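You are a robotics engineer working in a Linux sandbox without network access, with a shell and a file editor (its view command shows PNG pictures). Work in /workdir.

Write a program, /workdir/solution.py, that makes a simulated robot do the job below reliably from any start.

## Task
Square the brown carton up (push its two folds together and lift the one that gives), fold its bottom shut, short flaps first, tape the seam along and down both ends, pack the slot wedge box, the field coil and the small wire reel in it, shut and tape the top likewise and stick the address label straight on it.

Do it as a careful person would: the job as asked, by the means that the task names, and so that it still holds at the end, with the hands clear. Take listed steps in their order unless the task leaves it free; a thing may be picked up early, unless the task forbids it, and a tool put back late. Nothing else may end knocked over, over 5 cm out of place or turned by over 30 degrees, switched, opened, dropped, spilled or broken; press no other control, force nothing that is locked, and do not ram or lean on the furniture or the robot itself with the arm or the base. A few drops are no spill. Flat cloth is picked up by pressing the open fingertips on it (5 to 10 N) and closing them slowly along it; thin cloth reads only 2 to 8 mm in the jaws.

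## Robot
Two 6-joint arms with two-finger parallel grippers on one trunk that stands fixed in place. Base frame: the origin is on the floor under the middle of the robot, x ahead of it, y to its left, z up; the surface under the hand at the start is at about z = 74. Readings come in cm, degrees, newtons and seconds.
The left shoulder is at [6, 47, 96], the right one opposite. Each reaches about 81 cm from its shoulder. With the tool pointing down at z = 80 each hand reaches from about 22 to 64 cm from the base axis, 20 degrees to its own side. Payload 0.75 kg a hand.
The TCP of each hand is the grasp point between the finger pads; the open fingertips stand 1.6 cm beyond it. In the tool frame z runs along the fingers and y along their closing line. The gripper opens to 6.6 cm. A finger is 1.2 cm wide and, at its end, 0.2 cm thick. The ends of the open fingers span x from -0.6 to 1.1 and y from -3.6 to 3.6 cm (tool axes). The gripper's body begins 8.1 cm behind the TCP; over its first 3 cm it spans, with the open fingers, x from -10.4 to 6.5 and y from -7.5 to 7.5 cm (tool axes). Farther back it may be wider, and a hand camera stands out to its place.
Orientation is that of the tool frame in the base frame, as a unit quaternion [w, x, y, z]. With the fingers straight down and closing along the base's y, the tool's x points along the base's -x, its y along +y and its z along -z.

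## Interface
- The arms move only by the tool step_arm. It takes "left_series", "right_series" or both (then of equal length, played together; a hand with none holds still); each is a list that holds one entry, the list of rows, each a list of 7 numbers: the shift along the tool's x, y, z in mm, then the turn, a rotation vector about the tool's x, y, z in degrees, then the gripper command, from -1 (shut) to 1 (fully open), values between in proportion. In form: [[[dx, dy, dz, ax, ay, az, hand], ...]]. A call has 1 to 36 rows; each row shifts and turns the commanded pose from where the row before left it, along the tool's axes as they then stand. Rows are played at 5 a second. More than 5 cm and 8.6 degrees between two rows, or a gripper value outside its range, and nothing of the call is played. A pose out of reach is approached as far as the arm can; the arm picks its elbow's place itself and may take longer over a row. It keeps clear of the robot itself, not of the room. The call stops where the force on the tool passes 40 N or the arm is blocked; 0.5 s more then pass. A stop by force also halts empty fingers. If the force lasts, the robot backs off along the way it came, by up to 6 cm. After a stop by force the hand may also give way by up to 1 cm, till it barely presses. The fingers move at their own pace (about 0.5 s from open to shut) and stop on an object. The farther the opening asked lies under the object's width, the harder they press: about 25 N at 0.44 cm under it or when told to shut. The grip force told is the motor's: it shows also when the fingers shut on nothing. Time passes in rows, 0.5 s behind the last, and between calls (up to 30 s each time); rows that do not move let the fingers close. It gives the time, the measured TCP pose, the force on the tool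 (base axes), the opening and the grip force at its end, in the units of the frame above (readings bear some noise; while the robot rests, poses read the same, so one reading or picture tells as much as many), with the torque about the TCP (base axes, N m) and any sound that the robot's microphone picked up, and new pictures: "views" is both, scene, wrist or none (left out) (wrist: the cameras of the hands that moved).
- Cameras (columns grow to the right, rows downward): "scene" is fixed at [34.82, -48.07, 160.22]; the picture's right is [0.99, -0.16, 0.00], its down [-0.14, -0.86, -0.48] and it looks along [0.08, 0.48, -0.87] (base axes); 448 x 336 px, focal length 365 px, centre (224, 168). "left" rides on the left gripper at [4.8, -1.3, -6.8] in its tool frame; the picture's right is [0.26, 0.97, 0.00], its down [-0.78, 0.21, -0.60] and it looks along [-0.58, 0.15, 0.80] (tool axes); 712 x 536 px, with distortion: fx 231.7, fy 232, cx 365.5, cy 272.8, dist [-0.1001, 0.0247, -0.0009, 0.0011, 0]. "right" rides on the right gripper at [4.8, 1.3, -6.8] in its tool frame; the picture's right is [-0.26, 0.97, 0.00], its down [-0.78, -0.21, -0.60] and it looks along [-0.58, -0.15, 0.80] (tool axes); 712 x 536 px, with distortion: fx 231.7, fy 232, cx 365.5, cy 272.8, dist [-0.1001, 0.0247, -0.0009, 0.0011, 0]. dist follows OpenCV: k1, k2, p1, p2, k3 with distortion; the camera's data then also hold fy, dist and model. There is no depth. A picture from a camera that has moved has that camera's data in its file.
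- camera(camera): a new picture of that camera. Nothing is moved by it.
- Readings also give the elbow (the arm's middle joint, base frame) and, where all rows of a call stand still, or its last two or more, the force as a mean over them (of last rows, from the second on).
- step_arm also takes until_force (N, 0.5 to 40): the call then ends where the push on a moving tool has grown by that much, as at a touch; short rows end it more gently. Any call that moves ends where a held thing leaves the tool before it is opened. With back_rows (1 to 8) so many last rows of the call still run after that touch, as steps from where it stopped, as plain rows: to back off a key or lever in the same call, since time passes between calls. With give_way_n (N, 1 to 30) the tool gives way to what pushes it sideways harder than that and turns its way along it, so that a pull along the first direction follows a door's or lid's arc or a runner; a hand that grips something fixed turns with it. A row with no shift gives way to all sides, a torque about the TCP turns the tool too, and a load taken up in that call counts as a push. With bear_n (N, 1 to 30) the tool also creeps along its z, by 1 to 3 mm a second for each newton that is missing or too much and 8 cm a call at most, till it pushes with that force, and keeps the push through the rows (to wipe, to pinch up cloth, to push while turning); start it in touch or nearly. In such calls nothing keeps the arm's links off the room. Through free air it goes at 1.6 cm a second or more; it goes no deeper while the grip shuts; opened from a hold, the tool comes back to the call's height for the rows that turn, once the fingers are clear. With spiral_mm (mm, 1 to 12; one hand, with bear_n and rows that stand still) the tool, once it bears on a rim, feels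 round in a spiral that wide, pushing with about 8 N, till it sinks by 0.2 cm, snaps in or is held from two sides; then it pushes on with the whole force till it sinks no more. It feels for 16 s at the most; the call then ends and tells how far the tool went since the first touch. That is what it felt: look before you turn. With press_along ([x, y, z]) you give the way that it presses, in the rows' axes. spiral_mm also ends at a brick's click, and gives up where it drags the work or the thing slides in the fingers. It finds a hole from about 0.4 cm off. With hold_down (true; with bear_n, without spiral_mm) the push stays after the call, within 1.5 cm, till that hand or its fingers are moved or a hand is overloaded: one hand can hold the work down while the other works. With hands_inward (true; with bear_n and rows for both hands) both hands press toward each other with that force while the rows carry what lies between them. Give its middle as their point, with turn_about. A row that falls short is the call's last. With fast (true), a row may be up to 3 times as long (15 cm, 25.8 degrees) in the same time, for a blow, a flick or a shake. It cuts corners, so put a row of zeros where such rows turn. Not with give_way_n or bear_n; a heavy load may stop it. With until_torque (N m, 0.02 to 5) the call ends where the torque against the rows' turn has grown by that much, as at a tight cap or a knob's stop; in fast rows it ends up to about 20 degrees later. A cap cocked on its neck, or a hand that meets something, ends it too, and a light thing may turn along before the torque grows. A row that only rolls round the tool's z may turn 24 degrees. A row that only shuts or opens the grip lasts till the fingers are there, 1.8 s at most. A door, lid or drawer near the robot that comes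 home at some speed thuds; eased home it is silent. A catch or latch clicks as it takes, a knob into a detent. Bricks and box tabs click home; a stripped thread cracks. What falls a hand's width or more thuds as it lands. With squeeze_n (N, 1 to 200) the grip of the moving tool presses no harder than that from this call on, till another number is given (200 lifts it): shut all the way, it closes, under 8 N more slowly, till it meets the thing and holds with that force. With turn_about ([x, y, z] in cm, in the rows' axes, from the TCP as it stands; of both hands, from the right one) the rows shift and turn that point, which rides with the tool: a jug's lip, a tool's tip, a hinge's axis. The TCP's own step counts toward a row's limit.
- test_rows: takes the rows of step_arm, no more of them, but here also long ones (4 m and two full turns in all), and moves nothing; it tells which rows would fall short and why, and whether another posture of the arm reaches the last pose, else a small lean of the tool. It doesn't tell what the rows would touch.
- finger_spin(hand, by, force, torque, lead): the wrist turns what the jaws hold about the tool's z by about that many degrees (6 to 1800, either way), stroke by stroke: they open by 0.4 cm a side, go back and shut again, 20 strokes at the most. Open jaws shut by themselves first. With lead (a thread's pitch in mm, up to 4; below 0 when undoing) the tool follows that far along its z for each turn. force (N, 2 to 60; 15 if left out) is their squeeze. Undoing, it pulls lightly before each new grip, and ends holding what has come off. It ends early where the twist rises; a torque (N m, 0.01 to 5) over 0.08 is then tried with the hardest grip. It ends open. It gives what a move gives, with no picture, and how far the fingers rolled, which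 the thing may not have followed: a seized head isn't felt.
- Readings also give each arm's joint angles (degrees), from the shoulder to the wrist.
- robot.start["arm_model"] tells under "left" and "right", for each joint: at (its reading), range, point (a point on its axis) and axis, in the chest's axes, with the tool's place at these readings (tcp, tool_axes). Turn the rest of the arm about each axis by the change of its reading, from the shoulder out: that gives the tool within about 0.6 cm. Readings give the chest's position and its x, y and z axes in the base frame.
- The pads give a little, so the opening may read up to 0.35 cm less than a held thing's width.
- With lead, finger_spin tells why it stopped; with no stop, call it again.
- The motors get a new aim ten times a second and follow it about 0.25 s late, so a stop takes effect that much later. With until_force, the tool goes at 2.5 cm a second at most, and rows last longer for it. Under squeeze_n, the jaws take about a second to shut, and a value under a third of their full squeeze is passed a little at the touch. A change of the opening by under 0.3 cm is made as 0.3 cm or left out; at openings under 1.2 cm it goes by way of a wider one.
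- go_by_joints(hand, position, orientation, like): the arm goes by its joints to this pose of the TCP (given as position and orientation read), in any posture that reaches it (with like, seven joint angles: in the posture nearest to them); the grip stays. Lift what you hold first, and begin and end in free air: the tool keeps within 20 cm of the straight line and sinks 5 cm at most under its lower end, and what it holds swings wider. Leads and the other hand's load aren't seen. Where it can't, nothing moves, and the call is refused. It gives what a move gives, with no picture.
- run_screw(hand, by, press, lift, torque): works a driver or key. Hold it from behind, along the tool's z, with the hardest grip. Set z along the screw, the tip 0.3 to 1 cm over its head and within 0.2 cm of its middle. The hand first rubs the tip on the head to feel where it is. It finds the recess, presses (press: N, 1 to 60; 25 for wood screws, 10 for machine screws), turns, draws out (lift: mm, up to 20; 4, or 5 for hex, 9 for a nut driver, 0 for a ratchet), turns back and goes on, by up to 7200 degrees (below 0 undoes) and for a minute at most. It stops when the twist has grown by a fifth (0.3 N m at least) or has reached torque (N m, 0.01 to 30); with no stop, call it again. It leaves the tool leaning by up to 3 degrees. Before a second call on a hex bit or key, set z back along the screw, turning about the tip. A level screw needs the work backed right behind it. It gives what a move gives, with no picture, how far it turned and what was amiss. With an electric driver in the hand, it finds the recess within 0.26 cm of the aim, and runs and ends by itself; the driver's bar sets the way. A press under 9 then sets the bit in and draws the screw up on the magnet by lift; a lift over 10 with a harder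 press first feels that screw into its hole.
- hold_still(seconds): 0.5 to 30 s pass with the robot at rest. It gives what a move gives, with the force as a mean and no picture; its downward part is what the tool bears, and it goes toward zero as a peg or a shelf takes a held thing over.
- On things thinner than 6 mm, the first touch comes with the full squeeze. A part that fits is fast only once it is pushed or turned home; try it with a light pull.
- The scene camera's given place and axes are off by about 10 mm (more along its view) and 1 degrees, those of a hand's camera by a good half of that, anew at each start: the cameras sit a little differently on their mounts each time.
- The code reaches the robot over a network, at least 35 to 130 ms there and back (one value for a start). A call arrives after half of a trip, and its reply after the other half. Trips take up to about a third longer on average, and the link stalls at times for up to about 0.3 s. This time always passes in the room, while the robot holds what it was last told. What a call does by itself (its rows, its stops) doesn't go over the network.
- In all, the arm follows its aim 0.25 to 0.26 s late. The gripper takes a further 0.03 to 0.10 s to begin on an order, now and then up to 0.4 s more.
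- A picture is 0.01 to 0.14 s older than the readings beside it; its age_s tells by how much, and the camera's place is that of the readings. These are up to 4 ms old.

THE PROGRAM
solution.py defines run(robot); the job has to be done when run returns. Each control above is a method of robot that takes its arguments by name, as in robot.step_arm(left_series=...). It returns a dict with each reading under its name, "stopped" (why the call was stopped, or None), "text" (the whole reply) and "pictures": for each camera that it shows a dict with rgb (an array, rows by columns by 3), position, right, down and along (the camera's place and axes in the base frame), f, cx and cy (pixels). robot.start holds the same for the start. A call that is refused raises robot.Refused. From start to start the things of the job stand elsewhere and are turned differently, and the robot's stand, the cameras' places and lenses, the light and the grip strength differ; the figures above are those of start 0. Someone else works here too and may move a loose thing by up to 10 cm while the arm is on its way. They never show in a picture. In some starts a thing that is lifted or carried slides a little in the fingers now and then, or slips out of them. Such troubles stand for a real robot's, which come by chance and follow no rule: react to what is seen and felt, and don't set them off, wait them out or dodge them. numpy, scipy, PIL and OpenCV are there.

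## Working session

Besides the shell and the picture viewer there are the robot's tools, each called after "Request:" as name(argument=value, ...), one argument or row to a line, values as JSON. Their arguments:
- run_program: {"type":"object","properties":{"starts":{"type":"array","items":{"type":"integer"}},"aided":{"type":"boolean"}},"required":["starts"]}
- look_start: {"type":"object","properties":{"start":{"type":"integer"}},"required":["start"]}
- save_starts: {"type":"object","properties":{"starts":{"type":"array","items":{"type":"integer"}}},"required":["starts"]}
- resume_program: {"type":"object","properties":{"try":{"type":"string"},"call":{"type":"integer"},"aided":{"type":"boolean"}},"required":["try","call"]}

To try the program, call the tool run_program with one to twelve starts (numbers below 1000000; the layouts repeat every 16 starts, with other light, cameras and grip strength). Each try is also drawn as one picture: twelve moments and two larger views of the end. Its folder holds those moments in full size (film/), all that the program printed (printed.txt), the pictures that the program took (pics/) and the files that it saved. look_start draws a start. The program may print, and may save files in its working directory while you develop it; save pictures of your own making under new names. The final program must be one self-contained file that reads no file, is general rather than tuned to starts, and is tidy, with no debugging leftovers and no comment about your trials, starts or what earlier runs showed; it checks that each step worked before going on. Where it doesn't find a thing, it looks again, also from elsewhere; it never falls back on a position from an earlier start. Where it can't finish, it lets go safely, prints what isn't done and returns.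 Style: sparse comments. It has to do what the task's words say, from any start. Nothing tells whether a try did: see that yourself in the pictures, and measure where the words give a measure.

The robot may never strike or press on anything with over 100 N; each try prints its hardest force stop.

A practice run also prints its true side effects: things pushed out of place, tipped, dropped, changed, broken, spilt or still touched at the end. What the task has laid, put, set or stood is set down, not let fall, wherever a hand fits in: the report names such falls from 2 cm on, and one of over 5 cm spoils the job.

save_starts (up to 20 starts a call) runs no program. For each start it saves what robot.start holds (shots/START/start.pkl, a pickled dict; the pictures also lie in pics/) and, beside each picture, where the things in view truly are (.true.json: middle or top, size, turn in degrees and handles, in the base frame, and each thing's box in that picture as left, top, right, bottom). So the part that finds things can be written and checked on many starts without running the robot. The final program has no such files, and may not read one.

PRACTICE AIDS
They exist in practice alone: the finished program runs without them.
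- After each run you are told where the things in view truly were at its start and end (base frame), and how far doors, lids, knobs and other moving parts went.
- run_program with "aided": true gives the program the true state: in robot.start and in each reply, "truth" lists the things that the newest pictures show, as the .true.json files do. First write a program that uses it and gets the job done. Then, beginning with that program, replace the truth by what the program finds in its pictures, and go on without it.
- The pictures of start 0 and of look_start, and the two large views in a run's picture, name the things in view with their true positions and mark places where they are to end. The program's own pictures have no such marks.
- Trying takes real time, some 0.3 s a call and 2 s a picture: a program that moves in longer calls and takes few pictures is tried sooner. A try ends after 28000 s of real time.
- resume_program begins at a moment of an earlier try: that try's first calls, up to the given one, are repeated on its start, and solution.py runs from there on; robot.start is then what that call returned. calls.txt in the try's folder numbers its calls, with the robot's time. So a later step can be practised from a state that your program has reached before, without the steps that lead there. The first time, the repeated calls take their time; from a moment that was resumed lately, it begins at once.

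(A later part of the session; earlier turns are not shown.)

```bash
cd /workdir; sed -n 1,420p job.py
```

```text
from vis import *

EYE = {h: Pose((4.8, -1.3 * side(h), -6.8)) for h in HANDS}
WORK = vec(35.5, -4, 147)
ROLLER = vec(14.15, -5.05, 0)
# name, model, telling colour, height, grip's place along it, and the fingertips' place in the carton
GOODS = (("the slot wedge box", wedge_box, "green", 3.0, -0.8, (3.2, 3.0)),
         ("the field coil", coil, "cream", 3.2, 0.5, (-3.0, 3.0)),
         ("the small wire reel", reel, "coal", 3.8, 0.0, (-1.8, -3.2)))
LABEL_PLACE = Pose((-1, 3.2, 0), rot(Z, 180))


def tip_at(point, R):
    return Pose(point - R @ TIP, R)


def pointing(z, camera):
    """Tool axes with the fingers along z and the camera on that side."""
    return tool(z, np.cross(unit(z), camera))


def leaning(R, toward, degrees):
    return rot(np.cross(Z, toward), degrees) @ R


def downward(closing, lean_x=0, lean_y=0):
    return rot(X, -lean_y) @ rot(Y, lean_x) @ tool(-Z, closing)


def seeing(hand, eye, target, up=Z):
    """The tool pose that puts the camera at eye, with the target in the clear part of its picture."""
    R = pointing(np.subtract(target, eye), up) @ rot(Y, 8)
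    return Pose(eye - R @ EYE[hand].p, R)


def each(make):
    return {h: make(h) for h in HANDS}


def series(steps):
    return each(lambda h: [step[h] for step in steps])


def raised(poses, cm):
    return {h: pose + cm * Z for h, pose in poses.items()}


def offset(v):
    return Pose(v[:3], from_rotvec(v[3:6]))


def attempts(trouble, count=3):
    yield from range(count)
    raise Failed(trouble)


GRIP = Pose((-6, -1.67, 0), pointing(rot(Y, -36) @ -Z, X))


class Job(Eyes):
    lower = 0

    def need(self, found, what):
        if found is None:
            raise Failed(what + " was not found")
        return found

    def rise(self, height, *hands):
        low = {h: self.aim(h).pushing(0 * Z) for h in hands or HANDS if self.aim(h).p[2] < height - 0.5}
        if low:
            self.go(speed=16, **{h: pose + (height - pose.p[2]) * Z for h, pose in low.items()})

    def park(self, *hands):
        self.travel(**{h: Pose((32, 30 * side(h), 103), rot(Z, -25 * side(h)) @ DOWN) for h in hands})

    def land(self, **poses):
        """Go on down from these poses until each hand stands on something; gives the hands' heights."""
        hands = list(poses)
        self.move(speed=3, **poses)
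        for _ in range(7):
            before = {h: self.at(h).p[2] for h in poses}
            poses = {h: pose - 0.3 * Z for h, pose in poses.items()}
            self.move(speed=3, **poses)
            poses = {h: pose for h, pose in poses.items() if before[h] - self.at(h).p[2] > 0.12}
            if not poses:
                break
        return {h: self.touching(h).p[2] for h in hands}

    def overlook(self, target, hands, turn=0):
        """Bring the hands' cameras to where they look down on the target from their own sides."""
        self.rise(min(target[2] + 20, 101), *hands)
        ways = {h: rot(Z, side(h) * turn) @ unit((shoulder(h) - target) * (1, 1, 0)) for h in hands}
        self.travel(**{h: seeing(h, target + 18 * way + 23 * Z, target, way) for h, way in ways.items()})

    def look(self, what, hands, height, model, guesses, doubt, radius=10, turns=range(-18, 19, 6), cell=1.0, least=0.6):
        """Find a thing from where the hands are, else from elsewhere."""
        for turn in (0, -35, None):
            self.seen = self.shots("scene", *hands)
            found = self.find(self.seen, model, guesses, doubt, radius, turns, cell, least)
            if found is not None or turn is None:
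                return self.need(found, what)
            self.overlook(vec(*np.atleast_2d(guesses)[0, :2], height), hands, turn)
            radius, turns = 14, range(-90, 90, 8)

    def approach(self, hover, look, grip):
        """Go to the poses that hover gives and look from there, until the thing is where it was thought to be."""
        for _ in range(4):
            self.travel(grip=grip, **hover())
            look()
            gaps = np.array([self.at(h).gap(pose) for h, pose in hover().items()])
            if np.all(gaps < (3, 14)):
                return
        raise Failed("a thing did not stay in its place")

    # ------------------------------------------------------------ the first look

    def survey(self):
        for camera in ("scene",) + HANDS:
            shot = self.shot(camera, self.robot.start["pictures"][camera])
            if camera in HANDS:
                self.learn_mount(camera, shot)
        self.flat, seen, turns = vec(43, 0, 90), [], range(-42, 43, 6)
        for eye, target, up in ((vec(30, 30, 110), vec(42, 12, 74), -X), (vec(38, 14, 108), vec(45, 14, 74), vec(-1, 0.6, 0))):
            mirror = lambda h, p: p * (1, side(h), 1)
            self.travel(**each(lambda h: seeing(h, mirror(h, eye), mirror(h, target), mirror(h, up))))
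            seen += self.shots("scene", *HANDS)
            for hand, shot in zip(HANDS, seen[-2:]):
                self.learn_mount(hand, shot)
            self.flat = self.need(self.find(seen[-3:], flat_carton, self.flat, (3, 3, 10), 13, turns, 1.0), "the carton")

        def locate(what, hand, model, guess, turns=turns):
            found = self.find(seen[1 + HANDS.index(hand)::3], model, guess, (3, 3, 10), 13, turns, 0.7)
            return self.look(what, [hand], TABLE + 3, model, guess, (3, 3, 10), 13, turns, 0.7) if found is None else found

        self.board = locate("the board", "left", board, (46, 32, 0))
        self.feeder = locate("the label feeder", "right", feeder, (35, -32, 0))
        self.gun = locate("the tape gun", "right", lying_gun, (56, -39, 90))
        self.goods = {name: locate(name, "left", lambda v: model(v, TABLE + 0.6), self.board - (0, 0, 90), (-10, 0, 10))
                      for name, model, *_ in GOODS}

    # ------------------------------------------------------------ squaring up

    def see_flat(self):
        self.flat = self.need(self.find(self.shots("scene", *HANDS), flat_carton, self.flat, (3, 3, 10), 11, range(-24, 25, 4), 1.0),
                              "the carton")

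    def make_room(self):
        left = (placed(self.board) @ plate(-9.5, 9.5, -9, 9, 0))[:, 1].min() - 18
        right = (placed(self.feeder) @ plate(-2.6, 9.2, -6, 6, 0))[:, 1].max() + 18
        goal = vec(42.5, left - np.clip(0.4 * (left - right) - 1.2, 1.7, 4), 90)

        def press(v, height, force=0):
            return each(lambda h: tip_at(placed(v, TABLE) @ vec(12.5 * side(h), 2, 1.0 - 0.15 * side(h) + height),
                                         leaning(tool(-Z, placed(v).R[:, 0]), side(h) * Y, 5)).pushing(-force * Z))

        for attempt in range(4):
            self.travel(grip=-1, **press(self.flat, 13))
            self.see_flat()
            if attempt == 3 or np.all(np.abs(self.flat - goal) < (1.5, 0.45, 3)):
                break
            self.go(**press(self.flat, 2.5))
            self.move(speed=6, **series([press(self.flat, 0), press(self.flat, 0, 7)]))
            self.move(speed=6, spin=15, **series([press(self.flat + t * (goal - self.flat), 0, 7) for t in (0.33, 0.66, 1)]))
            self.go(**series([press(goal, 0), press(goal, 4)]))
            self.flat = goal

    def finger(self, x, z, lean, push=(0, 0), offset=0.0):
        """A hand closing along the carton, its tip x along and z above the middle of the wall it lies on."""
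        frame = placed(self.lying, TABLE)
        R = leaning(tool(-Z, frame.R[:, 0]), frame.R[:, 0], lean)
        return (tip_at(frame @ vec(x, 1.5, z), R) + offset * R[:, 1]).pushing(frame.R @ vec(push[0], 0, push[1]))

    def push_folds(self, raise_left, raise_right):
        """Push the folds together at the height of their hinges, lift the right one and take it far past square."""
        self.lying = vec(*(placed(self.flat) @ vec(7.5, 0, 0))[:2], self.flat[2], -88)
        u = placed(self.lying).R[:, 0]

        def lifter(angle, force=0):
            push = force * max(cos(angle), -0.1), -force * sin(angle)
            return self.finger(-10.5 - 15 * cos(angle), 15 * sin(angle) - 0.5, -9 - 0.18 * (angle - 2), push, 3.3)

        home = dict(left=self.finger(10.7, 0.1, 33), right=lifter(2))
        apart = lambda gap, left, right: dict(left=home["left"] + gap * u + left * Z, right=home["right"] - gap * u + right * Z)
        self.go(**each(lambda h: [(apart(0.7, 10, 10)[h], -side(h)), apart(0.7, 1.5, 1.5)[h]]))
        table = self.land(**apart(0.7, 0.2, 0.3))
        heights = table["left"] - home["left"].p[2] + raise_left, table["right"] - home["right"].p[2] + raise_right
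        self.move(speed=2, **apart(0.7, *heights))
        self.move(speed=3, **each(lambda h: apart(0, *heights)[h].pushing(-side(h) * 6 * u)), rest=1)
        stop, shift = self.touching("left"), self.touching("right").p - home["right"].p
        self.note("touched %.2f %.2f table %.2f %.2f" % (*[self.at(h).p[2] - table[h] for h in HANDS], *[table[h] - home[h].p[2] for h in HANDS]))

        def both(angle, force):
            return dict(left=stop.pushing(-force * cos(angle) * u), right=lifter(angle, force) + shift)

        self.move(speed=3, **series([both(2, 10), both(8, 10)]), rest=1)
        self.note("10N")
        self.move(speed=3, **series([both(8, 14), both(8, 17), both(8, 21), both(13, 21)]))
        self.note("lifted")
        self.move(speed=6, **series([both(25, 12), both(42, 9)]))
        self.note("42")
        if sum(side(h) * (self.at(h).p - self.aim(h).p) @ u for h in HANDS) > 1.5:
            self.move(speed=7, **series([both(33, 3), both(24, 0)]))
            self.go(left=[stop.pushing(0 * Z) + 0.5 * u + Z, stop.back(6).pushing(0 * Z)],
                    right=[lifter(a) + shift - 2 * u + z * Z for a, z in ((14, 0), (4, 0.5), (4, 9))])
            return

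        def guard(angle, height, lean):
            """The left hand climbs the rising wall, so that it can stay until the wall is upright."""
            return self.finger(11.15 - height * cos(angle) / sin(angle), 0.1 + height, lean) + (stop.p - home["left"].p)

        self.move(speed=7, **series([both(55, 9), both(66, 9)]))
        self.move(speed=6, left=[guard(75, 1.0, 35), guard(85, 2.4, 42), guard(95, 3.2, 47)],
                  right=[lifter(a, 10) + shift for a in (75, 85, 95)])
        self.note("95")
        self.go(left=[guard(95, 3.2, 47).back(7) + u, self.finger(23, 21, 25)])
        self.note("alone")
        self.move(speed=6, right=[lifter(a, f) + shift for a, f in ((104, 10), (114, 9), (125, 8), (137, 8))], rest=15)
        self.note("135")
        self.go(speed=7, right=[lifter(a) + shift + (135 - a) / 40 * Z for a in (126, 114, 102, 90)] + [lifter(85) + 9 * Z])

    def see_lying(self, skews=None, overlook=True):
        if overlook:
            self.rise(98)
            self.travel(grip=0.4, **each(lambda h: seeing(h, vec(25, self.lying[1] + side(h) * 12 - 3, 104), vec(*self.lying[:2], 80), -X)))
        guesses = [np.r_[self.lying[:3], skew] for skew in skews or self.lying[3:]]
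        self.lying = self.look("the carton", HANDS, TABLE + 8, lambda v: lying_carton(v, self.lower), guesses, (3, 3, 10, 12))

    def square_up(self):
        for raises in ((0.17, 0.83), (0.1, 0.7), (0.25, 0.95), (0.17, 0.8)):
            self.push_folds(*raises)
            self.see_lying((-88, -70, -50, -35, -20, -5, 10))
            if self.lying[3] > -30:
                return
            self.flat = vec(*(placed(self.lying) @ vec(-7.5, 0, 0))[:2], self.lying[2])
            self.make_room()
        raise Failed("the carton did not open")

    # ------------------------------------------------------------ moving the open carton

    @property
    def top(self):
        """The frame in the plane of the upper seam, x along it."""
        return placed(self.box, TABLE + 2 * HIGH + 0.15 + (0.15 if self.lower else FLAP + 0.05))

    def see_box(self, *flaps, hands=HANDS):
        """Find the standing carton; flaps are the states, other than the known one, that its flaps may be in."""
        guesses = [self.box] + [np.r_[self.box[:4], angles] for angles in flaps]
        self.box = self.look("the carton", hands, self.top.p[2], lambda v: standing_carton(v, self.lower), guesses,
                             (3, 3, 10, 5, 15, 15, 15, 15))

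    def pinched(self):
        return min(map(self.width, HANDS)) > 0.1

    def stand_up(self):
        """Take the lying carton by the short flaps at its near end and stand it on the other end."""
        def pinch(frame, depth, skew=0):
            R = pointing(rot(Y, 33) @ X, -Z)
            return each(lambda h: frame @ Pose((depth - 12.2, side(h) * LONG + 2 * sin(skew), 2), R))

        def lying():
            skew = self.lying[3]
            return Pose(placed(self.lying, TABLE + 0.35) @ (7.5 * vec(sin(skew), 0, cos(skew))), rot(Z, self.lying[2] - 90))

        self.travel(grip=0.4, **raised(pinch(lying(), -2.5), 10))
        self.approach(lambda: pinch(lying(), -2.5, self.lying[3]), lambda: self.see_lying(overlook=False), 0.4)
        start, half = lying(), HIGH + (0.2 if self.lower else FLAP + 0.05)
        goal = Pose((33.5, 0, 0), rot(Y, 90))
        self.move(speed=6, **pinch(start, 1.3, self.lying[3]))
        self.move(left=-1, right=-1, rest=3)

        def carried(t, lift=1.5):
            frame = start.toward(goal, t)
            frame.p[2] = TABLE + lift + 7.85 * cos(90 * t) + half * sin(90 * t)
            return pinch(frame, 1.3)

        self.move(speed=8, spin=25, **series([carried(t / 5) for t in range(6)] + [carried(1, 0)]))
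        self.note("upright")
        self.move(left=0.4, right=0.4, rest=2)
        self.go(**each(lambda h: self.aim(h).turned(Y, -20) + 6 * Z))
        self.box = vec(*goal.p[:2], 90, -self.lying[3], 0, 0, 0, 0)

    def on_long_flaps(self, height, out=0.0, top=None):
        def hand(h):
            across = WIDE + out - 5.9 * np.tan(np.radians(self.box[6 + side(h)]))
            return (top or self.top) @ Pose((side(h) * 4, -side(h) * across, height), downward(-Y, side(h) * 15))
        return each(hand)

    def set_in_place(self):
        """Carry it by its long flaps to where the tape gun reaches both ends."""
        for attempt in range(3):
            self.approach(lambda: self.on_long_flaps(12.5), self.see_box, 0.2)
            if np.all(np.abs(self.box[:3] - WORK) < (1.5, 2, 5)):
                return
            start, goal = self.top, placed(WORK, self.top.p[2])
            self.go(speed=7, **series([self.on_long_flaps(10), self.on_long_flaps(5.9)]))
            self.move(left=-1, right=-1, rest=3)
            way = [self.on_long_flaps(6.9, top=start.toward(goal, t / 3)) for t in range(4)]
            self.move(speed=8, spin=20, **series(way + [self.on_long_flaps(5.9, top=goal)]))
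            self.box[:3] = WORK
            self.move(left=0.2, right=0.2, rest=2)
            self.go(**self.on_long_flaps(12.5))
        raise Failed("the carton could not be set in place")

    def spread(self):
        """Bend the long flaps outward, to make room for the hand."""
        def inside(across, height, force=0):
            def hand(h):
                pose = self.top @ tip_at(vec(side(h) * 4, -side(h) * across, height), downward(-Y, side(h) * 15))
                return pose.pushing(self.top.R @ vec(0, -side(h) * force, 0))
            return each(hand)

        for _ in attempts("the long flaps did not stay open"):
            self.travel(grip=-1, **inside(3.5, 10))
            self.go(tol=0.4, **inside(3.5, 4.5))
            self.move(speed=6, **series([inside(7, 4.5), inside(10.6, 4, 3)]))
            self.go(**series([inside(6, 4.8), inside(6, 12.5)]))
            self.go(left=1, right=1, rest=2)
            self.box[[5, 7]] = -15
            self.see_box()
            if max(self.box[5], self.box[7]) < -8:
                return

    def turn_over(self):
        """Clamped by its end walls, above its middle, the carton swings round and is laid on its side."""
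        def clamp(frame, out, force=0):
            def hand(h):
                inward, slope = -side(h) * Y, 53 + 3 * side(h)
                R = pointing(inward * cos(slope) - Z * sin(slope), Z) @ rot(Z, side(h) * 90)
                return (frame @ Pose(-(10.8 + out) * inward - 1.6 * R[:, 2], R)).pushing(frame.R @ inward * force)
            return each(hand)

        def start():
            return Pose(self.top @ vec(0, 3.2, -5.4), rot(Z, self.box[2] - 90) @ rot(Y, -45))

        self.approach(lambda: raised(clamp(start(), 5), 7), self.see_box, -1)
        self.go(tol=0.3, **clamp(start(), 3))
        self.move(speed=3, **clamp(start(), 0.9, 8), rest=1)

        def carried(t, lift=1.2):
            middle = start().p + t * (vec(44, 1, 0) - start().p)
            middle[2] = TABLE + lift + 10.6 * sin(90 * t) + 12.5 * cos(90 * t)
            return Pose(middle, rot(Z, (self.box[2] - 90) * (1 - t ** 1.5)) @ rot(Y, 90 * t - 45))

        self.move(speed=8, spin=20, **series([clamp(carried(t / 8), 0.9 - 0.09 * t, 8 + 0.4 * t) for t in range(9)]))
        self.note("hanging")
        self.move(speed=5, **series([clamp(carried(1, -0.3), 0.2, 11), clamp(carried(1, 0), 2.5)]))
        self.go(**raised(clamp(carried(1, 0), 5), 9))
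        self.lying, self.lower = vec(44, 1, 90, 0), 90
        self.see_lying()

    # ------------------------------------------------------------ folding

    def fold_short_flaps(self):
        """Each open hand pushes a flap in with one finger, then pinches it against the wall to crease it."""
        def hands(along, height, width=6.6, lean=0, force=0):
            def hand(h):
                pose = self.top @ tip_at(vec(side(h) * (along + width / 2), 0, height), downward(X, 0, -side(h) * lean))
                return pose.pushing(self.top.R @ vec(-side(h) * force, 0, -force))
            return each(hand)

        def pushed(angle):
            return hands(10.15 - 4.9 * sin(angle) + 0.9 * cos(angle), 4.9 * cos(angle) + 0.3 * sin(angle) - 0.4,
                         lean=8 * max(0, 1 - angle / 60), force=1.5 * min(1, angle / 20))

        self.approach(lambda: hands(13, 9.5, lean=14), self.see_box, 1)
        self.go(tol=0.3, **hands(13, 4.5, lean=8))
        self.move(speed=7, **series([pushed(a) for a in (8, 20, 33, 45, 58, 70, 83, 95)] + [hands(5.3, -3.6)]))
        self.note("in")
        for width, along in ((4, 7.2), (2.3, 8.6), (1.0, 9.7)):
            self.move(speed=4, rest=1, **each(lambda h: (hands(along, -3.6, width)[h], grip_for(width))))
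        self.note("creased")
        self.move(rest=1, **each(lambda h: (hands(5.3, -3.4)[h], 1)))
        self.go(**hands(5.5, 9))
        self.box[[3, 4, 6]] = 0, 90, 90

    def fold_long_flaps(self):
        def pushed(angle, out=0.0):
            def hand(h):
                inward = vec(0, side(h) * cos(angle), -sin(angle))
                point = vec(0, -side(h) * (7.4 - 5.2 * sin(angle)), 5.2 * cos(angle) - 0.2) - (0.6 + out) * inward
                force = 0 if out else 4 * np.clip(angle / 30, 0, 1) + 3 * (angle > 85)
                return (self.top @ tip_at(point, downward(X, 0, -side(h) * 32))).pushing(self.top.R @ inward * force)
            return each(hand)

        first = min(self.box[5], self.box[7], 0)
        self.approach(lambda: raised(pushed(first, 2.5), 5), self.see_box, 1)
        self.go(tol=0.3, **pushed(first, 2))
        self.move(speed=7, **series([pushed(a) for a in np.linspace(first + 8, 97, 9)]))
        self.note("long")
        self.go(speed=8, **series([pushed(70, 0.5), pushed(45, 2.5), pushed(35, 9)]))
        self.box[[5, 7]] = 46
        self.see_box()

    def fold(self):
        self.fold_short_flaps()
        self.fold_long_flaps()
        if min(self.box[5], self.box[7]) < 25:
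            raise Failed("the long flaps did not fold")

    # ------------------------------------------------------------ taping

    def gun_grip(self, held=GRIP):
        """The grip on the lying gun, rolled about the handle if the arm is too short for it."""
        frame = placed(self.gun, TABLE + 2.9)
        for roll in range(0, 30, 3):
            pose = frame @ held.turned(X, -roll)
            if np.linalg.norm(pose.back(20).p - shoulder("right")) < 58.5:
                break
        return pose

    def see_gun(self):
        self.gun = self.look("the tape gun", ["right"], TABLE + 3, lying_gun, self.gun, (3, 3, 10), 11, cell=0.7)

    def take_gun(self):
        for _ in attempts("the tape gun could not be picked up"):
            self.approach(lambda: dict(right=self.gun_grip() + 11 * Z), self.see_gun, 0.5)
            grip = self.gun_grip()
            self.go(right=grip + 3 * Z, tol=0.3)
            self.go(right=grip, speed=5, tol=0.3)
            self.move(right=-1, rest=3)
```

```bash
cd /workdir; sed -n 420,665p job.py
```

```text
            self.move(right=-1, rest=3)
            if 1.7 < self.width("right") < 2.8:
                self.hold_gun(GRIP)
                self.move(right=grip + 8 * Z, speed=6)
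                self.go(right=grip + 20 * Z)
                if self.width("right") > 1.5:
                    return
                self.load["right"] = None
            self.move(right=0.5, rest=2)
            self.rise(grip.p[2] + 11, "right")

    def hold_gun(self, held):
        self.held, self.load["right"] = held, (4.5, held.inv() @ vec(2, 0, 0), held.inv() @ ROLLER)

    def rolling(self, along, height, tilt, push=0, press=0):
        """The right hand, with the gun's roller there in the seam's frame and its handle tilted forward."""
        nose = -vec(sin(tilt), 0, cos(tilt))
        R = np.column_stack([nose, np.cross(Y, nose), Y])
        return (self.top @ Pose(vec(along, 0, height) - R @ ROLLER, R) @ self.held).pushing(self.top.R @ vec(push, 0, -press))

    def see_gun_in_hand(self):
        """The gun turns in the fingers under its own weight."""
        hand, gun = self.at("right"), self.held.inv()
        model = lambda v: gun_at(hand @ offset(v) @ gun)
        fit = Fit(self.errors, self.shots("scene", *HANDS), model, np.zeros(6), (0.8, 0.4, 0.8, 3, 12, 3))
        self.report(fit, model)
        if fit.grade > 0.5:
            self.hold_gun((offset(fit.values) @ gun).inv())

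    def lay_tape(self):
        """Up one end, along the seam and down the other end, where tilting the gun back cuts the tape."""
        def astride(height, force=0):
            return (self.top @ tip_at(vec(3, 0, height), downward(-Y, 35))).pushing(-force * Z)

        def beside(height, force=0, across=-4.8):
            return (self.top @ tip_at(vec(-1, across, height), downward(X, 0, -35))).pushing(-force * Z)

        def bear(pose, force):
            R = self.aim("right").toward(pose, 0.5).R
            self.move(right=pose, speed=5, bear_n=force, press_along=[float(v) for v in R.T @ -Z])
            self.note("bear", "left")

        G = self.rolling
        self.travel(grip=1, left=astride(9))
        self.move(left=[astride(4, 1), astride(2, 3), astride(0.5, 8), astride(0, 14)], speed=6)
        self.box[4:] = 90
        for extra in (0, 0.6, 1.2):
            self.travel(right=G(-18, 4, 0), speed=14)
            self.see_gun_in_hand()
            self.note("start", "left")
            self.go(right=[G(-15, 0, 0), G(-14, -4.5, 0)], tol=0.4)
            self.heard, wall = [], extra - 11.7
            self.move(speed=5, right=[G(wall, -4.5, 0), G(wall, -4.5, 0, 7)])
            self.note("wall", "left")
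            self.move(speed=5, right=G(wall, 0, 0, 7))
            if self.heard[-1:] == ["rip"] or extra > 1:
                break
            self.go(right=G(-15, 1, 0))
        self.move(speed=5, right=[G(wall + 0.2, 2, 0, 4), G(-10.3, 3, 0, 2), G(-8, 2.8, 0, 1), G(-7.5, 1.2, 0, 1, 7)])
        self.note("landed", "left")
        bear(G(-4, 1.2, 5, 0, 7), 3)
        self.go(left=[astride(0), astride(0).back(5), astride(0).back(5) - 12 * self.top.R[:, 1]])
        self.travel(left=beside(4, across=-9))
        bear(G(6, 1.2, 42, 0, 7), 2)
        self.go(left=beside(3))
        self.move(left=[beside(0.3, 3), beside(0, 14)], speed=6)
        bear(G(9, 1.2, 45, 0, 7), 2)
        self.move(speed=5, right=G(13.3, 1.2, 48, 0, 7))
        self.learn("right", gain=1)
        self.go(right=G(13.8, -0.3, 56))
        self.note("beyond")
        self.move(speed=5, right=[G(11.3, -0.3, 56, -8), G(11.3, -3.4, 56, -8)])
        self.note("down")
        self.heard = []
        self.move(speed=5, right=G(11.3, -3.8, 38, -8))
        for tilt in (26, 20, 14):
            self.move(speed=5, right=G(11.3, -3.8, tilt, -8))
            if "snap" in self.heard:
                break
        self.note("cut")
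        self.move(speed=5, right=G(14.3, -3.3, 35))
        self.go(right=[G(14.3, 8, 20), G(-5, 12, 0) - 12 * Y])
        self.go(left=[beside(0), beside(5, across=-9)])

    def put_gun_back(self):
        grip = self.gun_grip(self.held)
        self.travel(right=grip + 16 * Z, speed=14)
        self.go(right=grip + 5 * Z, tol=0.3)
        self.move(right=grip, speed=5)
        self.move(right=0.5, rest=2)
        self.load["right"] = None
        self.go(right=[grip + 3 * Z, grip + 18 * Z])
        self.note("put back")

    def taped(self):
        """Whether the flaps are down and the seam, from end to end, is warmer in tone than the card beside it."""
        self.travel(right=seeing("right", self.top @ vec(-22, 7, 9), self.top @ vec(-10.5, 0, -1)))
        self.see_box((90, 50, 90, 50), (90, 50, 90, 90), (90, 90, 90, 50))
        places = [vec(e, 0, 0) for e in (-9, -5, 0, 5, 9)] + [vec(e, 0, -2.5) for e in (-LONG, LONG)]
        signs = [max(shot.tape_sign(self.top, place) for shot in self.seen) for place in places]
        self.note("signs %s" % np.round(signs, 2).tolist())
        self.rise(self.top.p[2] + 12)
        return min(self.box[5], self.box[7]) > 75 and min(signs) > 0.13

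    def tape(self):
        for _ in attempts("the tape did not hold along the seam"):
            self.rise(self.top.p[2] + 10)
            self.take_gun()
            self.lay_tape()
            self.travel(left=seeing("left", self.top @ vec(20, -16, 6), self.top @ vec(9, 0, -2)))
            self.put_gun_back()
            if self.taped():
                return

    # ------------------------------------------------------------ packing

    def pack(self):
        self.spread()
        self.park("right")
        for good in GOODS:
            self.pack_one(*good)

    def in_carton(self, colour, height):
        spots = np.stack(np.meshgrid(np.arange(-9.5, 9.6, 0.25), np.arange(-6.5, 6.6, 0.25), [height + 0.7]), -1)[:, :, 0]
        areas = [(shot.read(colour, shot.project(placed(self.box, TABLE) @ spots)) > 0.5).sum() / 16
                 for shot in self.shots("scene", "left")]
        self.note("areas %s" % areas, "left")
        return max(areas) > 1.5

    def pack_one(self, name, model, colour, height, along, place):
        def grip():
            v = self.goods[name]
            way = rot(Z, 90 + wrap(v[2] - 90, 180))[:, 0]
            return tip_at(vec(v[0], v[1], TABLE + 0.6 + height - 1.8) + along * way, leaning(pointing(-Z, way), way, 25))

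        def see():
            self.goods[name] = self.look(name, ["left"], TABLE + 3, lambda v: model(v, TABLE + 0.6), self.goods[name],
                                         (3, 3, 10), 11, cell=0.5)

        def release():
            R = downward(-Y, 25, 18) if model is reel else downward(-X, -8 * np.sign(place[0]), -25)
            return placed(self.box, TABLE) @ tip_at(vec(*place, height - 0.5), R)

        def holding():
            if self.width("left") < 2:
                self.goods[name][:2] = self.at("left").p[:2]
            return self.width("left") >= 2

        def carry():
            self.go(left=grip() + 20 * Z)
            for shift in (0, 0.8, -0.8):
                if not holding():
                    return
                self.approach(lambda: dict(left=release() + 19 * Z), lambda: self.see_box(hands=["left"]), None)
                if not holding():
                    return
                goal = release() + shift * self.top.R[:, 1]
                self.go(left=goal + 15 * Z, tol=0.3)
                self.move(left=goal, speed=8)
                self.note("release")
                if self.at("left").p[2] < goal.p[2] + 1.5:
                    self.move(left=grip_for(self.width("left") + 1.2), rest=2)
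                    return
                self.go(left=goal + 19 * Z)
            raise Failed(name + " did not go into the carton")

        for _ in attempts(name + " could not be packed", 4):
            self.approach(lambda: dict(left=grip() + 10 * Z), see, 1)
            self.go(left=grip() + 4 * Z, tol=0.3)
            self.go(left=grip(), speed=6)
            self.move(left=-1, rest=3)
            if not 3.3 < self.width("left") < 5.6:
                self.move(left=1, rest=2)
                self.rise(TABLE + 13, "left")
                continue
            carry()
            self.rise(TABLE + 23, "left")
            self.travel(grip=1, left=seeing("left", self.top @ vec(8, -5, 20), self.top @ vec(0, 0, -8), self.top.R[:, 0]))
            self.note("packed", "left", "scene")
            if self.in_carton(colour, height):
                return

    # ------------------------------------------------------------ the label

    def label_grip(self, pitch, turn=0):
        return tip_at(vec(-3.4, 0, 0), rot(Z, turn) @ pointing(rot(Y, pitch) @ X, -Y))

    def peel_label(self):
        """Take the label by its free end and hold it over the carton; gives where it then is."""
        for _ in attempts("the label could not be taken"):
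            self.overlook(vec(*self.feeder[:2], LABEL_HEIGHT - 6), ["right"], 70)
            self.feeder = self.look("the label", ["right"], LABEL_HEIGHT, feeder, self.feeder, (3, 3, 10), 11, cell=0.7)
            frame = placed(self.feeder, LABEL_HEIGHT)
            grip, way = frame @ self.label_grip(47, np.clip(-5 - 0.4 * self.feeder[2], -18, 0)), frame.R[:, 0]
            self.travel(right=grip.back(3) + 8 * Z, grip=grip_for(3.6))
            self.go(right=grip.back(3), tol=0.3)
            self.go(right=grip, speed=4)
            self.note("pinch", "right")
            self.move(right=-1, rest=3)
            self.go(right=[grip - way + 2.5 * Z, grip - way + 6 * Z, grip + 14 * Z], speed=6)
            self.note("peeled", "scene", "right")
            laid = self.top @ LABEL_PLACE
            self.overlook(laid.p, ["left"], -50)
            self.travel(right=laid @ self.label_grip(25) + 8 * Z)
            hanging = self.at("right") @ self.label_grip(-9).inv()
            model = lambda v: label_at(hanging @ offset(v))
            fit = Fit(self.errors, self.shots("scene", "left"), model, np.zeros(6), (1, 1.5, 1, 8, 10, 15), reach=3)
            self.report(fit, model)
            if fit.grade > 0.6:
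                return hanging @ offset(fit.values)

    def label(self):
        """The left hand presses the label on while the right one slides out from under its end."""
        def dab(along, height, force=0):
            return (self.top @ tip_at(LABEL_PLACE.p + (along, 0, height), downward(X, 15, -36))).pushing(-force * Z)

        seen, laid = self.peel_label(), self.top @ LABEL_PLACE
        end = seen @ vec(-3.4, 0, 0)
        hand = self.at("right").turned(Z, wrap(heading(laid.R[:, 0]) - heading(seen.R[:, 0])), end) + (laid @ vec(-3.4, 0, 0) - end)
        self.go(right=hand + 7 * Z, tol=0.3)
        self.note("aligned", "scene", "left")
        self.move(right=hand + 0.8 * Z, speed=4)
        self.travel(left=dab(-1.8, 9), grip=grip_for(2.5))
        self.go(left=dab(-1.8, 3), tol=0.3)
        self.move(left=[dab(-1.8, 0.3, 3), dab(-1.8, 0, 12)], speed=4)
        self.note("pressed", "scene", "left")
        self.move(right=grip_for(1.4), rest=2)
        tip, back = hand @ TIP, self.top.R[:, 0]
        out = lambda cm, up: hand.turned(laid.R[:, 1], 4 * cm, tip) + cm * back + up * Z
        self.move(right=[out(1, 0.8), out(2.2, 0.8), out(3.5, 0.8)], speed=3)
        self.go(right=out(4.5, 9))
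        self.park("right")
        for before, along in ((-1.8, 1.0), (1.0, 3.4)):
            self.go(left=[dab(before, 2.5), dab(along, 2.5)])
            self.move(left=[dab(along, 0.3, 3), dab(along, 0, 9)], speed=5)
        self.go(left=dab(along, 10))
        self.overlook(laid.p, ["left"], -50)
        stuck = self.look("the label on the carton", ["left"], laid.p[2], lambda v: label_at(placed(v, laid.p[2])),
                          (*laid.p[:2], heading(laid.R[:, 0])), (3, 3, 10), 4, cell=0.5)
        self.note("done", "scene", "left")
        self.park("left")
        if abs(wrap(stuck[2] - self.box[2], 180)) > 8:
            raise Failed("the label is not straight")

    def note(self, text, *cams):
        pass
```

```bash
cd /workdir; cat vis.py
```

```text
from core import *
from copy import copy
from itertools import product

TABLE, LABEL_HEIGHT = 74.0, 81.5


def ramp(v, lo, hi):
    return np.clip((v - lo) / (hi - lo), 0, 1).astype(np.float32)


def tones(rgb):
    """Per pixel: warmth (red over blue), greenness and lightness, all logarithmic."""
    L = np.log(cv2.GaussianBlur(rgb.astype(np.float32), (0, 0), 0.7) + 6)
    return np.dstack([L[..., 0] - L[..., 2], L[..., 1] - (L[..., 0] + L[..., 2]) / 2, L.mean(2)])


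def table_tone(view, tone, usual):
    """The table's tone in a view; once that camera's usual one is known, only its lightness is taken anew."""
    grid = np.stack(np.meshgrid(np.arange(24, 60, 0.5), np.arange(-55, 55, 0.5), [TABLE]), -1)[:, :, 0]
    s = view.sample(grid, tone).reshape(-1, 3)
    s = s[(s[:, 2] > np.log(75)) & (np.abs(s[:, 0] - 0.1) < 0.22)]
    if usual is None:
        usual = np.median(s, 0)
        for spread in (0.1, 0.05, 0.05):
            usual = np.median(s[np.linalg.norm(s[:, :2] - usual[:2], axis=1) < spread], 0)
    s = s[np.linalg.norm(s[:, :2] - usual[:2], axis=1) < 0.04]
    return vec(*usual[:2], np.median(s[:, 2])) if len(s) > 150 else usual


COLOURS = {
    "card": lambda w, g, l: ramp(w, 0.12, 0.28) * ramp(g, -0.16, -0.1),
    "orange": lambda w, g, l: ramp(w, 0.2, 0.5) * ramp(g, -0.16, -0.1),
    "blue": lambda w, g, l: ramp(-w, 0.3, 0.5) * ramp(-g, -0.1, -0.05),
    "teal": lambda w, g, l: ramp(-w, 0.2, 0.5) * ramp(g, 0.02, 0.08) * ramp(-g, -0.3, -0.2),
    "green": lambda w, g, l: ramp(g, 0.17, 0.3),
    "cream": lambda w, g, l: ramp(w + 0.3 * l, 0.02, 0.11) * ramp(l, -0.2, -0.05) * ramp(-w, -0.35, -0.25),
    "white": lambda w, g, l: ramp(l - 1.5 * w, 0.08, 0.28) * ramp(w, -0.35, -0.22),
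    "slate": lambda w, g, l: ramp(-l, 0.3, 0.6) * ramp(-w, -0.05, 0.05) * ramp(w, -0.55, -0.4),
    "dark": lambda w, g, l: ramp(-l, 0.55, 1.05),
    "coal": lambda w, g, l: ramp(-l, 0.45, 0.85) * ramp(w, -0.55, -0.38) * ramp(-w, -0.4, -0.2),
    "warm": lambda w, g, l: w,
    "none": lambda w, g, l: np.zeros_like(l),
    "hidden": lambda w, g, l: (((l < -0.75) & (w < 0.17) & (w > -0.4))
                               | ((l < -0.35) & (w < -0.07) & (w > -0.25))).astype(np.float32),
}


class Shot(View):
    """A view whose colours are taken against the table's and whose place a fit may correct."""

    def __init__(self, pic, white, effect, play, pivot=None):
        super().__init__(pic)
        self.told, self.maps, self.effect, self.play = self.pose, {}, effect, play
        self.pivot = self.pose.p if pivot is None else pivot
        tone = tones(self.rgb)
        self.white = table_tone(self, tone, white)
        self.tone = tone - self.white
        self.correct(np.zeros(6))

    def correct(self, slip):
        self.slip, self.pose = np.array(slip, float), slipped(self.told, slip, self.pivot)

    def map(self, name):
        if name not in self.maps:
            self.maps[name] = COLOURS[name](*np.moveaxis(self.tone, 2, 0))
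        return self.maps[name]

    def read(self, name, pixels, outside=0.0):
        uv = np.clip(pixels, -1e4, 1e4).astype(np.float32)
        return cv2.remap(self.map(name), uv[..., 0], uv[..., 1], cv2.INTER_LINEAR, borderValue=outside)

    def tape_sign(self, top, place):
        """How much warmer in tone the middle of the seam is at that place than the card on both sides."""
        flat = place[2] == 0
        if (self.pose.p - top @ place) @ (Z if flat else top.R[:, 0] * np.sign(place[0])) < 2:
            return 0.0
        tones = []
        for across in ((-1.4, -0.8, 0.8, 1.4), (-5.5, -4.5, 4.5, 5.5)):
            points = [[place + n * Y + d * (X if flat else Z) for n in across] for d in (-0.5, 0, 0.5)]
            uv = self.project(top @ points)
            card = self.read("card", uv) > 0.5
            tones.append(np.median(self.read("warm", uv)[card]) if card.sum() > 4 else np.nan)
        return float(np.nan_to_num(tones[0] - tones[1]))


class Outline:
    """Points along the border that some faces of one colour have in a view."""

    def __init__(self, shot, faces, step):
        corners = np.concatenate(faces)
        a = np.arange(len(corners))
        starts = np.cumsum([0] + [len(f) for f in faces])
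        b = np.concatenate([np.roll(a[i:j], -1) for i, j in zip(starts, starts[1:])])
        lengths = np.linalg.norm(corners[a] - corners[b], axis=1)
        count = np.ceil(lengths / step + 1e-6).astype(int)
        self.a, self.b = np.repeat(a, count), np.repeat(b, count)
        self.t = np.concatenate([(np.arange(n) + 0.5) / n for n in count])[:, None]
        rim = shot.project(self.points(faces, self.t - 0.5 / np.repeat(count, count)[:, None]))
        mask = np.zeros(shot.rgb.shape[:2], np.uint8)
        for i, j in zip(starts, starts[1:]):
            ring = rim[(self.a >= i) & (self.a < j)]
            cv2.fillPoly(mask, [np.int32(np.clip(ring, -3000, 3000) * 8)], 255, shift=3)
        points = self.points(faces)
        uv = shot.project(points)
        along = shot.project(self.points(faces, self.t + 0.01)) - uv
        normal = along[:, ::-1] * (1, -1) / (np.linalg.norm(along, axis=1, keepdims=True) + 1e-9)
        probe = np.float32(np.clip(uv[:, None] + normal[:, None] * vec(-2.5, 2.5)[:, None], -1e4, 1e4))
        one, other = cv2.remap(mask, probe[..., 0], probe[..., 1], cv2.INTER_NEAREST).T > 0
        depth = (shot.pose.inv() @ points)[:, 2]
        keep = (one != other) & (depth > 2) & np.all((uv > 5) & (uv < vec(*mask.shape[::-1]) - 6), 1)
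        self.normal = (normal * np.where(one, 1, -1)[:, None])[keep]
        self.a, self.b, self.t, self.uv = self.a[keep], self.b[keep], self.t[keep], uv[keep]
        self.share = np.repeat(lengths / count / step, count)[keep]
        self.scale = shot.K[0, 0] / np.linalg.norm(points[keep] - shot.pose.p, axis=1)

    def points(self, faces, t=None):
        corners, t = np.concatenate(faces), self.t if t is None else t
        return corners[self.a] * (1 - t) + corners[self.b] * t

    def match(self, shot, colour, reach, hidden):
        """Pixels from each point to the colour's edge, whether one was found, and whether it could be seen."""
        w, most = 3, int(min(60, reach * self.scale.max())) + 2
        line = self.uv[:, None] + self.normal[:, None] * np.arange(-most - w + 0.5, most + w + 3)[:, None]
        total = np.pad(np.cumsum(shot.read(colour, line), 1), ((0, 0), (1, 0)))
        blind = np.pad(np.cumsum(shot.read(hidden, line, 1.0), 1), ((0, 0), (1, 0)))
        at = np.arange(w, 2 * most + w + 1)
        off = (at - most - w) / (reach * self.scale[:, None] + 2)
        step = (2 * total[:, at] - total[:, at - w] - total[:, at + w]) / w
        step[(blind[:, at + w + 3] - blind[:, at] > 2.5) | (np.abs(off) > 1)] = 0
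        rows, best = np.arange(len(line)), np.argmax(step - 0.3 * off ** 2, 1)
        shift = best - most - w + total[rows, best + 2 * w] - total[rows, best]
        found = step[rows, best] > 0.5
        return shift, found, found | (blind[:, most + 2 * w + 3] - blind[:, most] < 2.5)


def search(shots, model, values, radius, turns, cell):
    """The place (values[:3]: x, y, turn) within radius where the model's outline fits the views best."""
    grid = np.stack(np.meshgrid(*[np.arange(-int(radius / cell), radius / cell + 0.01) * cell] * 2, [0]), -1).reshape(-1, 3)
    best = (-np.inf, values)
    for turn in turns:
        tried = values + np.eye(len(values))[2] * turn
        score = -0.02 * np.linalg.norm(grid, axis=1) ** 2 / radius - 0.005 * abs(turn)
        for shot, (faces, colour, hidden) in product(shots, model(tried)):
            line = Outline(shot, faces, 2 * cell)
            if len(line.t):
                uv = shot.project(line.points(faces) + grid[:, None])
                gap = line.normal * (0.8 * cell * line.scale[:, None] + 1)
                clear = 1 - np.maximum(shot.read(hidden, uv - gap, 1.0), shot.read(hidden, uv + gap, 1.0))
                edge = shot.read(colour, uv - gap) - shot.read(colour, uv + gap)
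                score = score + (clear * (edge - 0.2)) @ line.share
        if score.max() > best[0]:
            best = (score.max(), tried + np.pad(grid[score.argmax(), :2], (0, len(values) - 2)))
    return best


def align(shot, model, values):
    """Shift a view whose place is still doubtful so that the model lies on what it shows."""
    seen = search([shot], model, values, 6, range(-8, 9, 4), 0.7)[1]
    pose = placed(values) @ placed(seen).inv() @ shot.pose
    Q = pose.R @ shot.told.R.T
    shot.correct(np.r_[pose.p - shot.pivot - Q @ (shot.told.p - shot.pivot), rotvec(Q)])


def refine(shots, model, values, expected, doubt, slips, spread, reach):
    """Fit the model's values and the views' slips to the edges, both drawn toward what is expected of them."""
    values, free = np.array(values, float), np.flatnonzero(doubt)
    prior = block_diag(np.diag(np.array(doubt, float)[free] ** -2), np.linalg.inv(spread))
    for reach in np.geomspace(reach, 0.45, 4 + int(2 * reach)):
        parts = model(values)
        nudged = [model(values + 0.05 * np.eye(len(values))[i]) for i in free]
        rows, misses, grades = [np.zeros((0, len(prior)))], [np.zeros(0)], []
        for k, shot in enumerate(shots):
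            good = visible = 0
            for j, (faces, colour, hidden) in enumerate(parts):
                line = Outline(shot, faces, 0.6)
                if not len(line.t):
                    continue
                shift, found, seen = line.match(shot, colour, reach, hidden)
                across = lambda points: ((shot.project(points) - line.uv) * line.normal).sum(1) / 0.05
                J, points, slip = np.zeros((len(shift), len(prior))), line.points(faces), shot.slip
                for i, other in enumerate(nudged):
                    J[:, i] = across(line.points(other[j][0]))
                for i in range(6):
                    shot.correct(slip + 0.05 * np.eye(6)[i])
                    J[:, len(free) + 6 * k + i] = across(points)
                shot.correct(slip)
                noise = 0.25 * line.scale + 1.2
                rows.append((J / noise[:, None])[found])
                misses.append((shift / noise)[found])
                good, visible = good + (found & (np.abs(shift) < 1.3 * noise)).sum(), visible + seen.sum()
            grades.append((good, visible))
        J, miss, step = np.vstack(rows), np.concatenate(misses), np.zeros(len(prior))
        pull = np.concatenate([(expected - values)[free], slips - np.concatenate([s.slip for s in shots])])
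        for soft in (4 * reach, 2 * reach, 1.3 * reach, 1.3 * reach):
            trust = 1 / (1 + ((miss - J @ step) / soft) ** 2)
            known = J.T @ (J * trust[:, None]) + prior
            step = np.linalg.solve(known, J.T @ (miss * trust) + prior @ pull)
        values[free] += step[:len(free)]
        for k, shot in enumerate(shots):
            shot.correct(shot.slip + step[len(free) + 6 * k:][:6])
    return values, np.array(grades), np.linalg.inv(known)[len(free):, len(free):]


class Fit:
    """A model laid on some shots. Kept, it also teaches the calibration."""

    def __init__(self, errors, shots, model, values, doubt, expected=None, reach=2.0):
        self.errors, self.shots = errors, shots
        self.effect = np.vstack([s.effect for s in shots])
        self.slips = self.effect @ errors.mean
        self.spread = self.effect @ errors.spread @ self.effect.T + np.diag(np.concatenate([s.play for s in shots]) ** 2)
        self.values, self.grades, self.left = refine(shots, model, values, values if expected is None else expected,
                                                     doubt, self.slips, self.spread, reach)
        self.change = np.concatenate([s.slip for s in shots]) - self.slips
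        self.surprise = self.change @ np.linalg.solve(self.spread, self.change)
        self.count = self.grades[:, 0].sum()
        self.grade = self.count / max(self.grades[:, 1].sum(), 1)

    def keep(self):
        gain = self.errors.spread @ self.effect.T @ np.linalg.inv(self.spread)
        self.errors.mean = self.errors.mean + gain @ self.change
        self.errors.spread = self.errors.spread - gain @ (self.spread - self.left) @ gain.T
        return self.values


# ---------------------------------------------------------------- shapes

LONG, WIDE, HIGH, FLAP = 10.67, 7.67, 5.06, 7.6


def placed(values, z=0.0):
    return Pose((values[0], values[1], z), rot(Z, values[2]))


def cuboid(lo, hi):
    c = np.array([[x, y, z] for x in (lo[0], hi[0]) for y in (lo[1], hi[1]) for z in (lo[2], hi[2])])
    return [c[list(i)] for i in ((0, 1, 3, 2), (4, 5, 7, 6), (0, 1, 5, 4), (2, 3, 7, 6), (0, 2, 6, 4), (1, 3, 7, 5))]


def tube(skew, upper, lower):
    """Faces of the carton about its middle: x along it, z through it. Flaps (+x, +y, -x, -y): degrees inward."""
    long, wide = 10.5 * X + 0.3 * rot(Z, -skew)[:, 0], 7.5 * rot(Z, -skew)[:, 1] + 0.3 * Y
    ring = [long - wide, long + wide, wide - long, -long - wide]
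    faces = []
    for i in range(4):
        a, b, high = ring[i], ring[(i + 1) % 4], HIGH if i % 2 else HIGH - 0.38
        faces.append(np.array([a - high * Z, b - high * Z, b + high * Z, a + high * Z]))
        along = unit(b - a)
        a, b = a + 0.45 * along, b - 0.45 * along
        for up, angles in ((Z, upper), (-Z, lower)):
            out = FLAP * (cos(angles[i]) * up + sin(angles[i]) * np.cross(Z, along))
            faces.append(np.array([a, b, b + out, a + out]) + high * up)
    return faces


def fingers(pose, width):
    faces = []
    for s in (-1, 1):
        tip, root = [[vec(0.3 + x * (0.56 + 0.23 * d), s * (width / 2 + y * d), 1.6 - d)
                      for x, y in ((-1, 0.06), (1, 0.06), (1, 0.39), (-1, 0.39))] for d in (0.01, 3)]
        faces += [pose @ np.array([tip[i - 1], tip[i], root[i], root[i - 1]]) for i in range(4)]
    return lambda v: [(faces, "dark", "none")]


def flat_carton(v):
    """Its x runs from the right fold to the left one."""
    panels = ((18, -3, 0.1, 0.1, 12.7), (-3, -18, 0.1, 0.7, 12.35), (18, 3, 0.7, 1.25, 12.35), (3, -18, 1.25, 1.25, 12.7))
    return [([placed(v, TABLE) @ [[a, -w, low], [a, w, low], [b, w, high], [b, -w, high]]
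              for a, b, low, high, w in panels], "card", "hidden")]


def lying_carton(v, lower=0):
    """Values: the middle and turn of the wall it lies on, and the skew. The end toward the robot is open."""
    frame = placed(v, TABLE + 0.35) @ Pose(7.5 * vec(sin(v[3]), 0, cos(v[3])), rot(X, -90))
    return [([frame @ f for f in tube(-v[3], [0] * 4, [lower] * 4)], "card", "hidden")]


def standing_carton(v, lower=0):
    """Values: x, y, turn, skew and the four upper flaps."""
    frame = placed(v, TABLE + HIGH + (0.15 if lower else FLAP + 0.05))
    return [([frame @ f for f in tube(v[3], v[4:8], [lower] * 4)], "card", "hidden")]


def disc(x, y, z, radius):
    a = np.radians(np.arange(0, 360, 20))
    return np.column_stack([x + radius * np.cos(a), y + radius * np.sin(a), np.full(len(a), z)])


def drum(x, y, low, high, radius):
    a, b = disc(x, y, low, radius), disc(x, y, high, radius)
    return [a, b] + [np.array([a[i - 1], a[i], b[i], b[i - 1]]) for i in range(len(a))]


def plate(x0, x1, y0, y1, z):
    return np.array([[x0, y0, z], [x1, y0, z], [x1, y1, z], [x0, y1, z]])


def posed(frame, *parts):
    return [([frame @ f for f in faces], colour, hidden) for faces, colour, hidden in parts]


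def board(v):
    return posed(placed(v, TABLE), ([plate(-8.7, 8.7, -9.15, 9.15, 0.5)], "teal", "hidden"))


def feeder(v):
    """About the middle of its label, x from the label's free end toward the feeder's back."""
    return posed(placed(v, LABEL_HEIGHT), ([plate(-5, 5, -3, 3, 0)], "white", "none"),
                 (cuboid((-2, -6, -7.5), (9.2, 6, -0.1)), "slate", "white"))


def gun_at(frame):
    """Its x runs toward the nose, its z along the roll's axle."""
    return posed(frame, (drum(3.55, 0.88, -2.3, 2.2, 5.4), "orange", "hidden"),
                 ([disc(3.55, 0.88, 2.3, 3.6)], "blue", "hidden"),
                 (cuboid((-15, -2.62, -1.35), (-2.6, -0.72, 1.35)), "blue", "hidden"))


def lying_gun(v):
    return gun_at(placed(v, TABLE + 2.9))


def wedge_box(v, floor):
    return posed(placed(v, floor + 3), ([plate(-4.25, 4.25, -2.1, -0.95, 0)], "green", "hidden"),
                 ([plate(-4.25, 4.25, -0.95, 2.1, 0)], "white", "hidden"))


def coil(v, floor):
    top = disc(0, 0, 0, 0.9) @ rot(Z, 10)
    return posed(placed(v, floor + 3.2), ([top + np.sign(top.round(3)) * (1.7, 1.2, 0)], "cream", "hidden"))


def reel(v, floor):
    return posed(placed(v, floor + 3.8), ([disc(0, 0, 0, 2.6)], "coal", "none"),
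                 ([plate(-1.4, 1.4, -0.5, 0.5, 0)], "white", "none"))


def label_at(frame):
    return posed(frame, ([plate(-5, 5, -3, 3, 0)], "white", "hidden"))


# ---------------------------------------------------------------- looking

class Eyes(Rig):
    def __init__(self, robot):
        super().__init__(robot)
        self.white = {}

    def shot(self, camera, pic=None):
        pic = pic or self.robot.camera(camera=camera)["pictures"][camera]
        if camera == "scene":
            shot = Shot(pic, self.white.get(camera), np.eye(6, 42), np.full(6, 0.02))
        else:
            hand = self.read(camera)
            effect = self.errors.on_camera(camera, hand, vec(*pic["position"]))
            shot = Shot(pic, self.white.get(camera), effect + self.errors.on_tool(camera, self.joints(camera)),
                        vec(0.15, 0.15, 0.15, 0.35, 0.35, 0.35), hand.p)
        self.white.setdefault(camera, shot.white)
        shot.correct(shot.effect @ self.errors.mean)
        return shot

    def shots(self, *cameras):
        return [self.shot(c) for c in cameras]

    def learn_mount(self, hand, shot):
        """Where the open fingers show tells how the camera sits on the hand."""
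        view = copy(shot)
        view.effect, view.play = self.errors.on_camera(hand, self.read(hand), shot.told.p), np.full(6, 0.12)
        view.correct(view.effect @ self.errors.mean)
        fit = Fit(self.errors, [view], fingers(self.read(hand), self.width(hand)), np.zeros(1), [0], reach=1.5)
        if fit.grade > 0.6 and fit.surprise < 20:
            fit.keep()

    def find(self, shots, model, guesses, doubt, radius, turns=(0,), cell=0.7, least=0.6):
        """The model's values as the shots show them, or None."""
        for shot in shots:
            shot.correct(shot.effect @ self.errors.mean)
        rough = [s for s in shots if np.trace(s.effect @ self.errors.spread @ s.effect.T) > 12]
        values = max((search([s for s in shots if s not in rough] or shots, model, guess, radius, turns, cell)
                      for guess in np.atleast_2d(np.array(guesses, float))), key=lambda found: found[0])[1]
        for shot in rough:
            align(shot, model, values)
        fit = Fit(self.errors, shots, model, values, doubt, reach=2.5 * cell)
        self.report(fit, model)
        if fit.grade < least or fit.count < 15:
            return None
        return fit.keep() if fit.grade > 0.75 and fit.surprise < 8 + 7 * len(shots) else fit.values

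    def report(self, fit, model):
        pass
```

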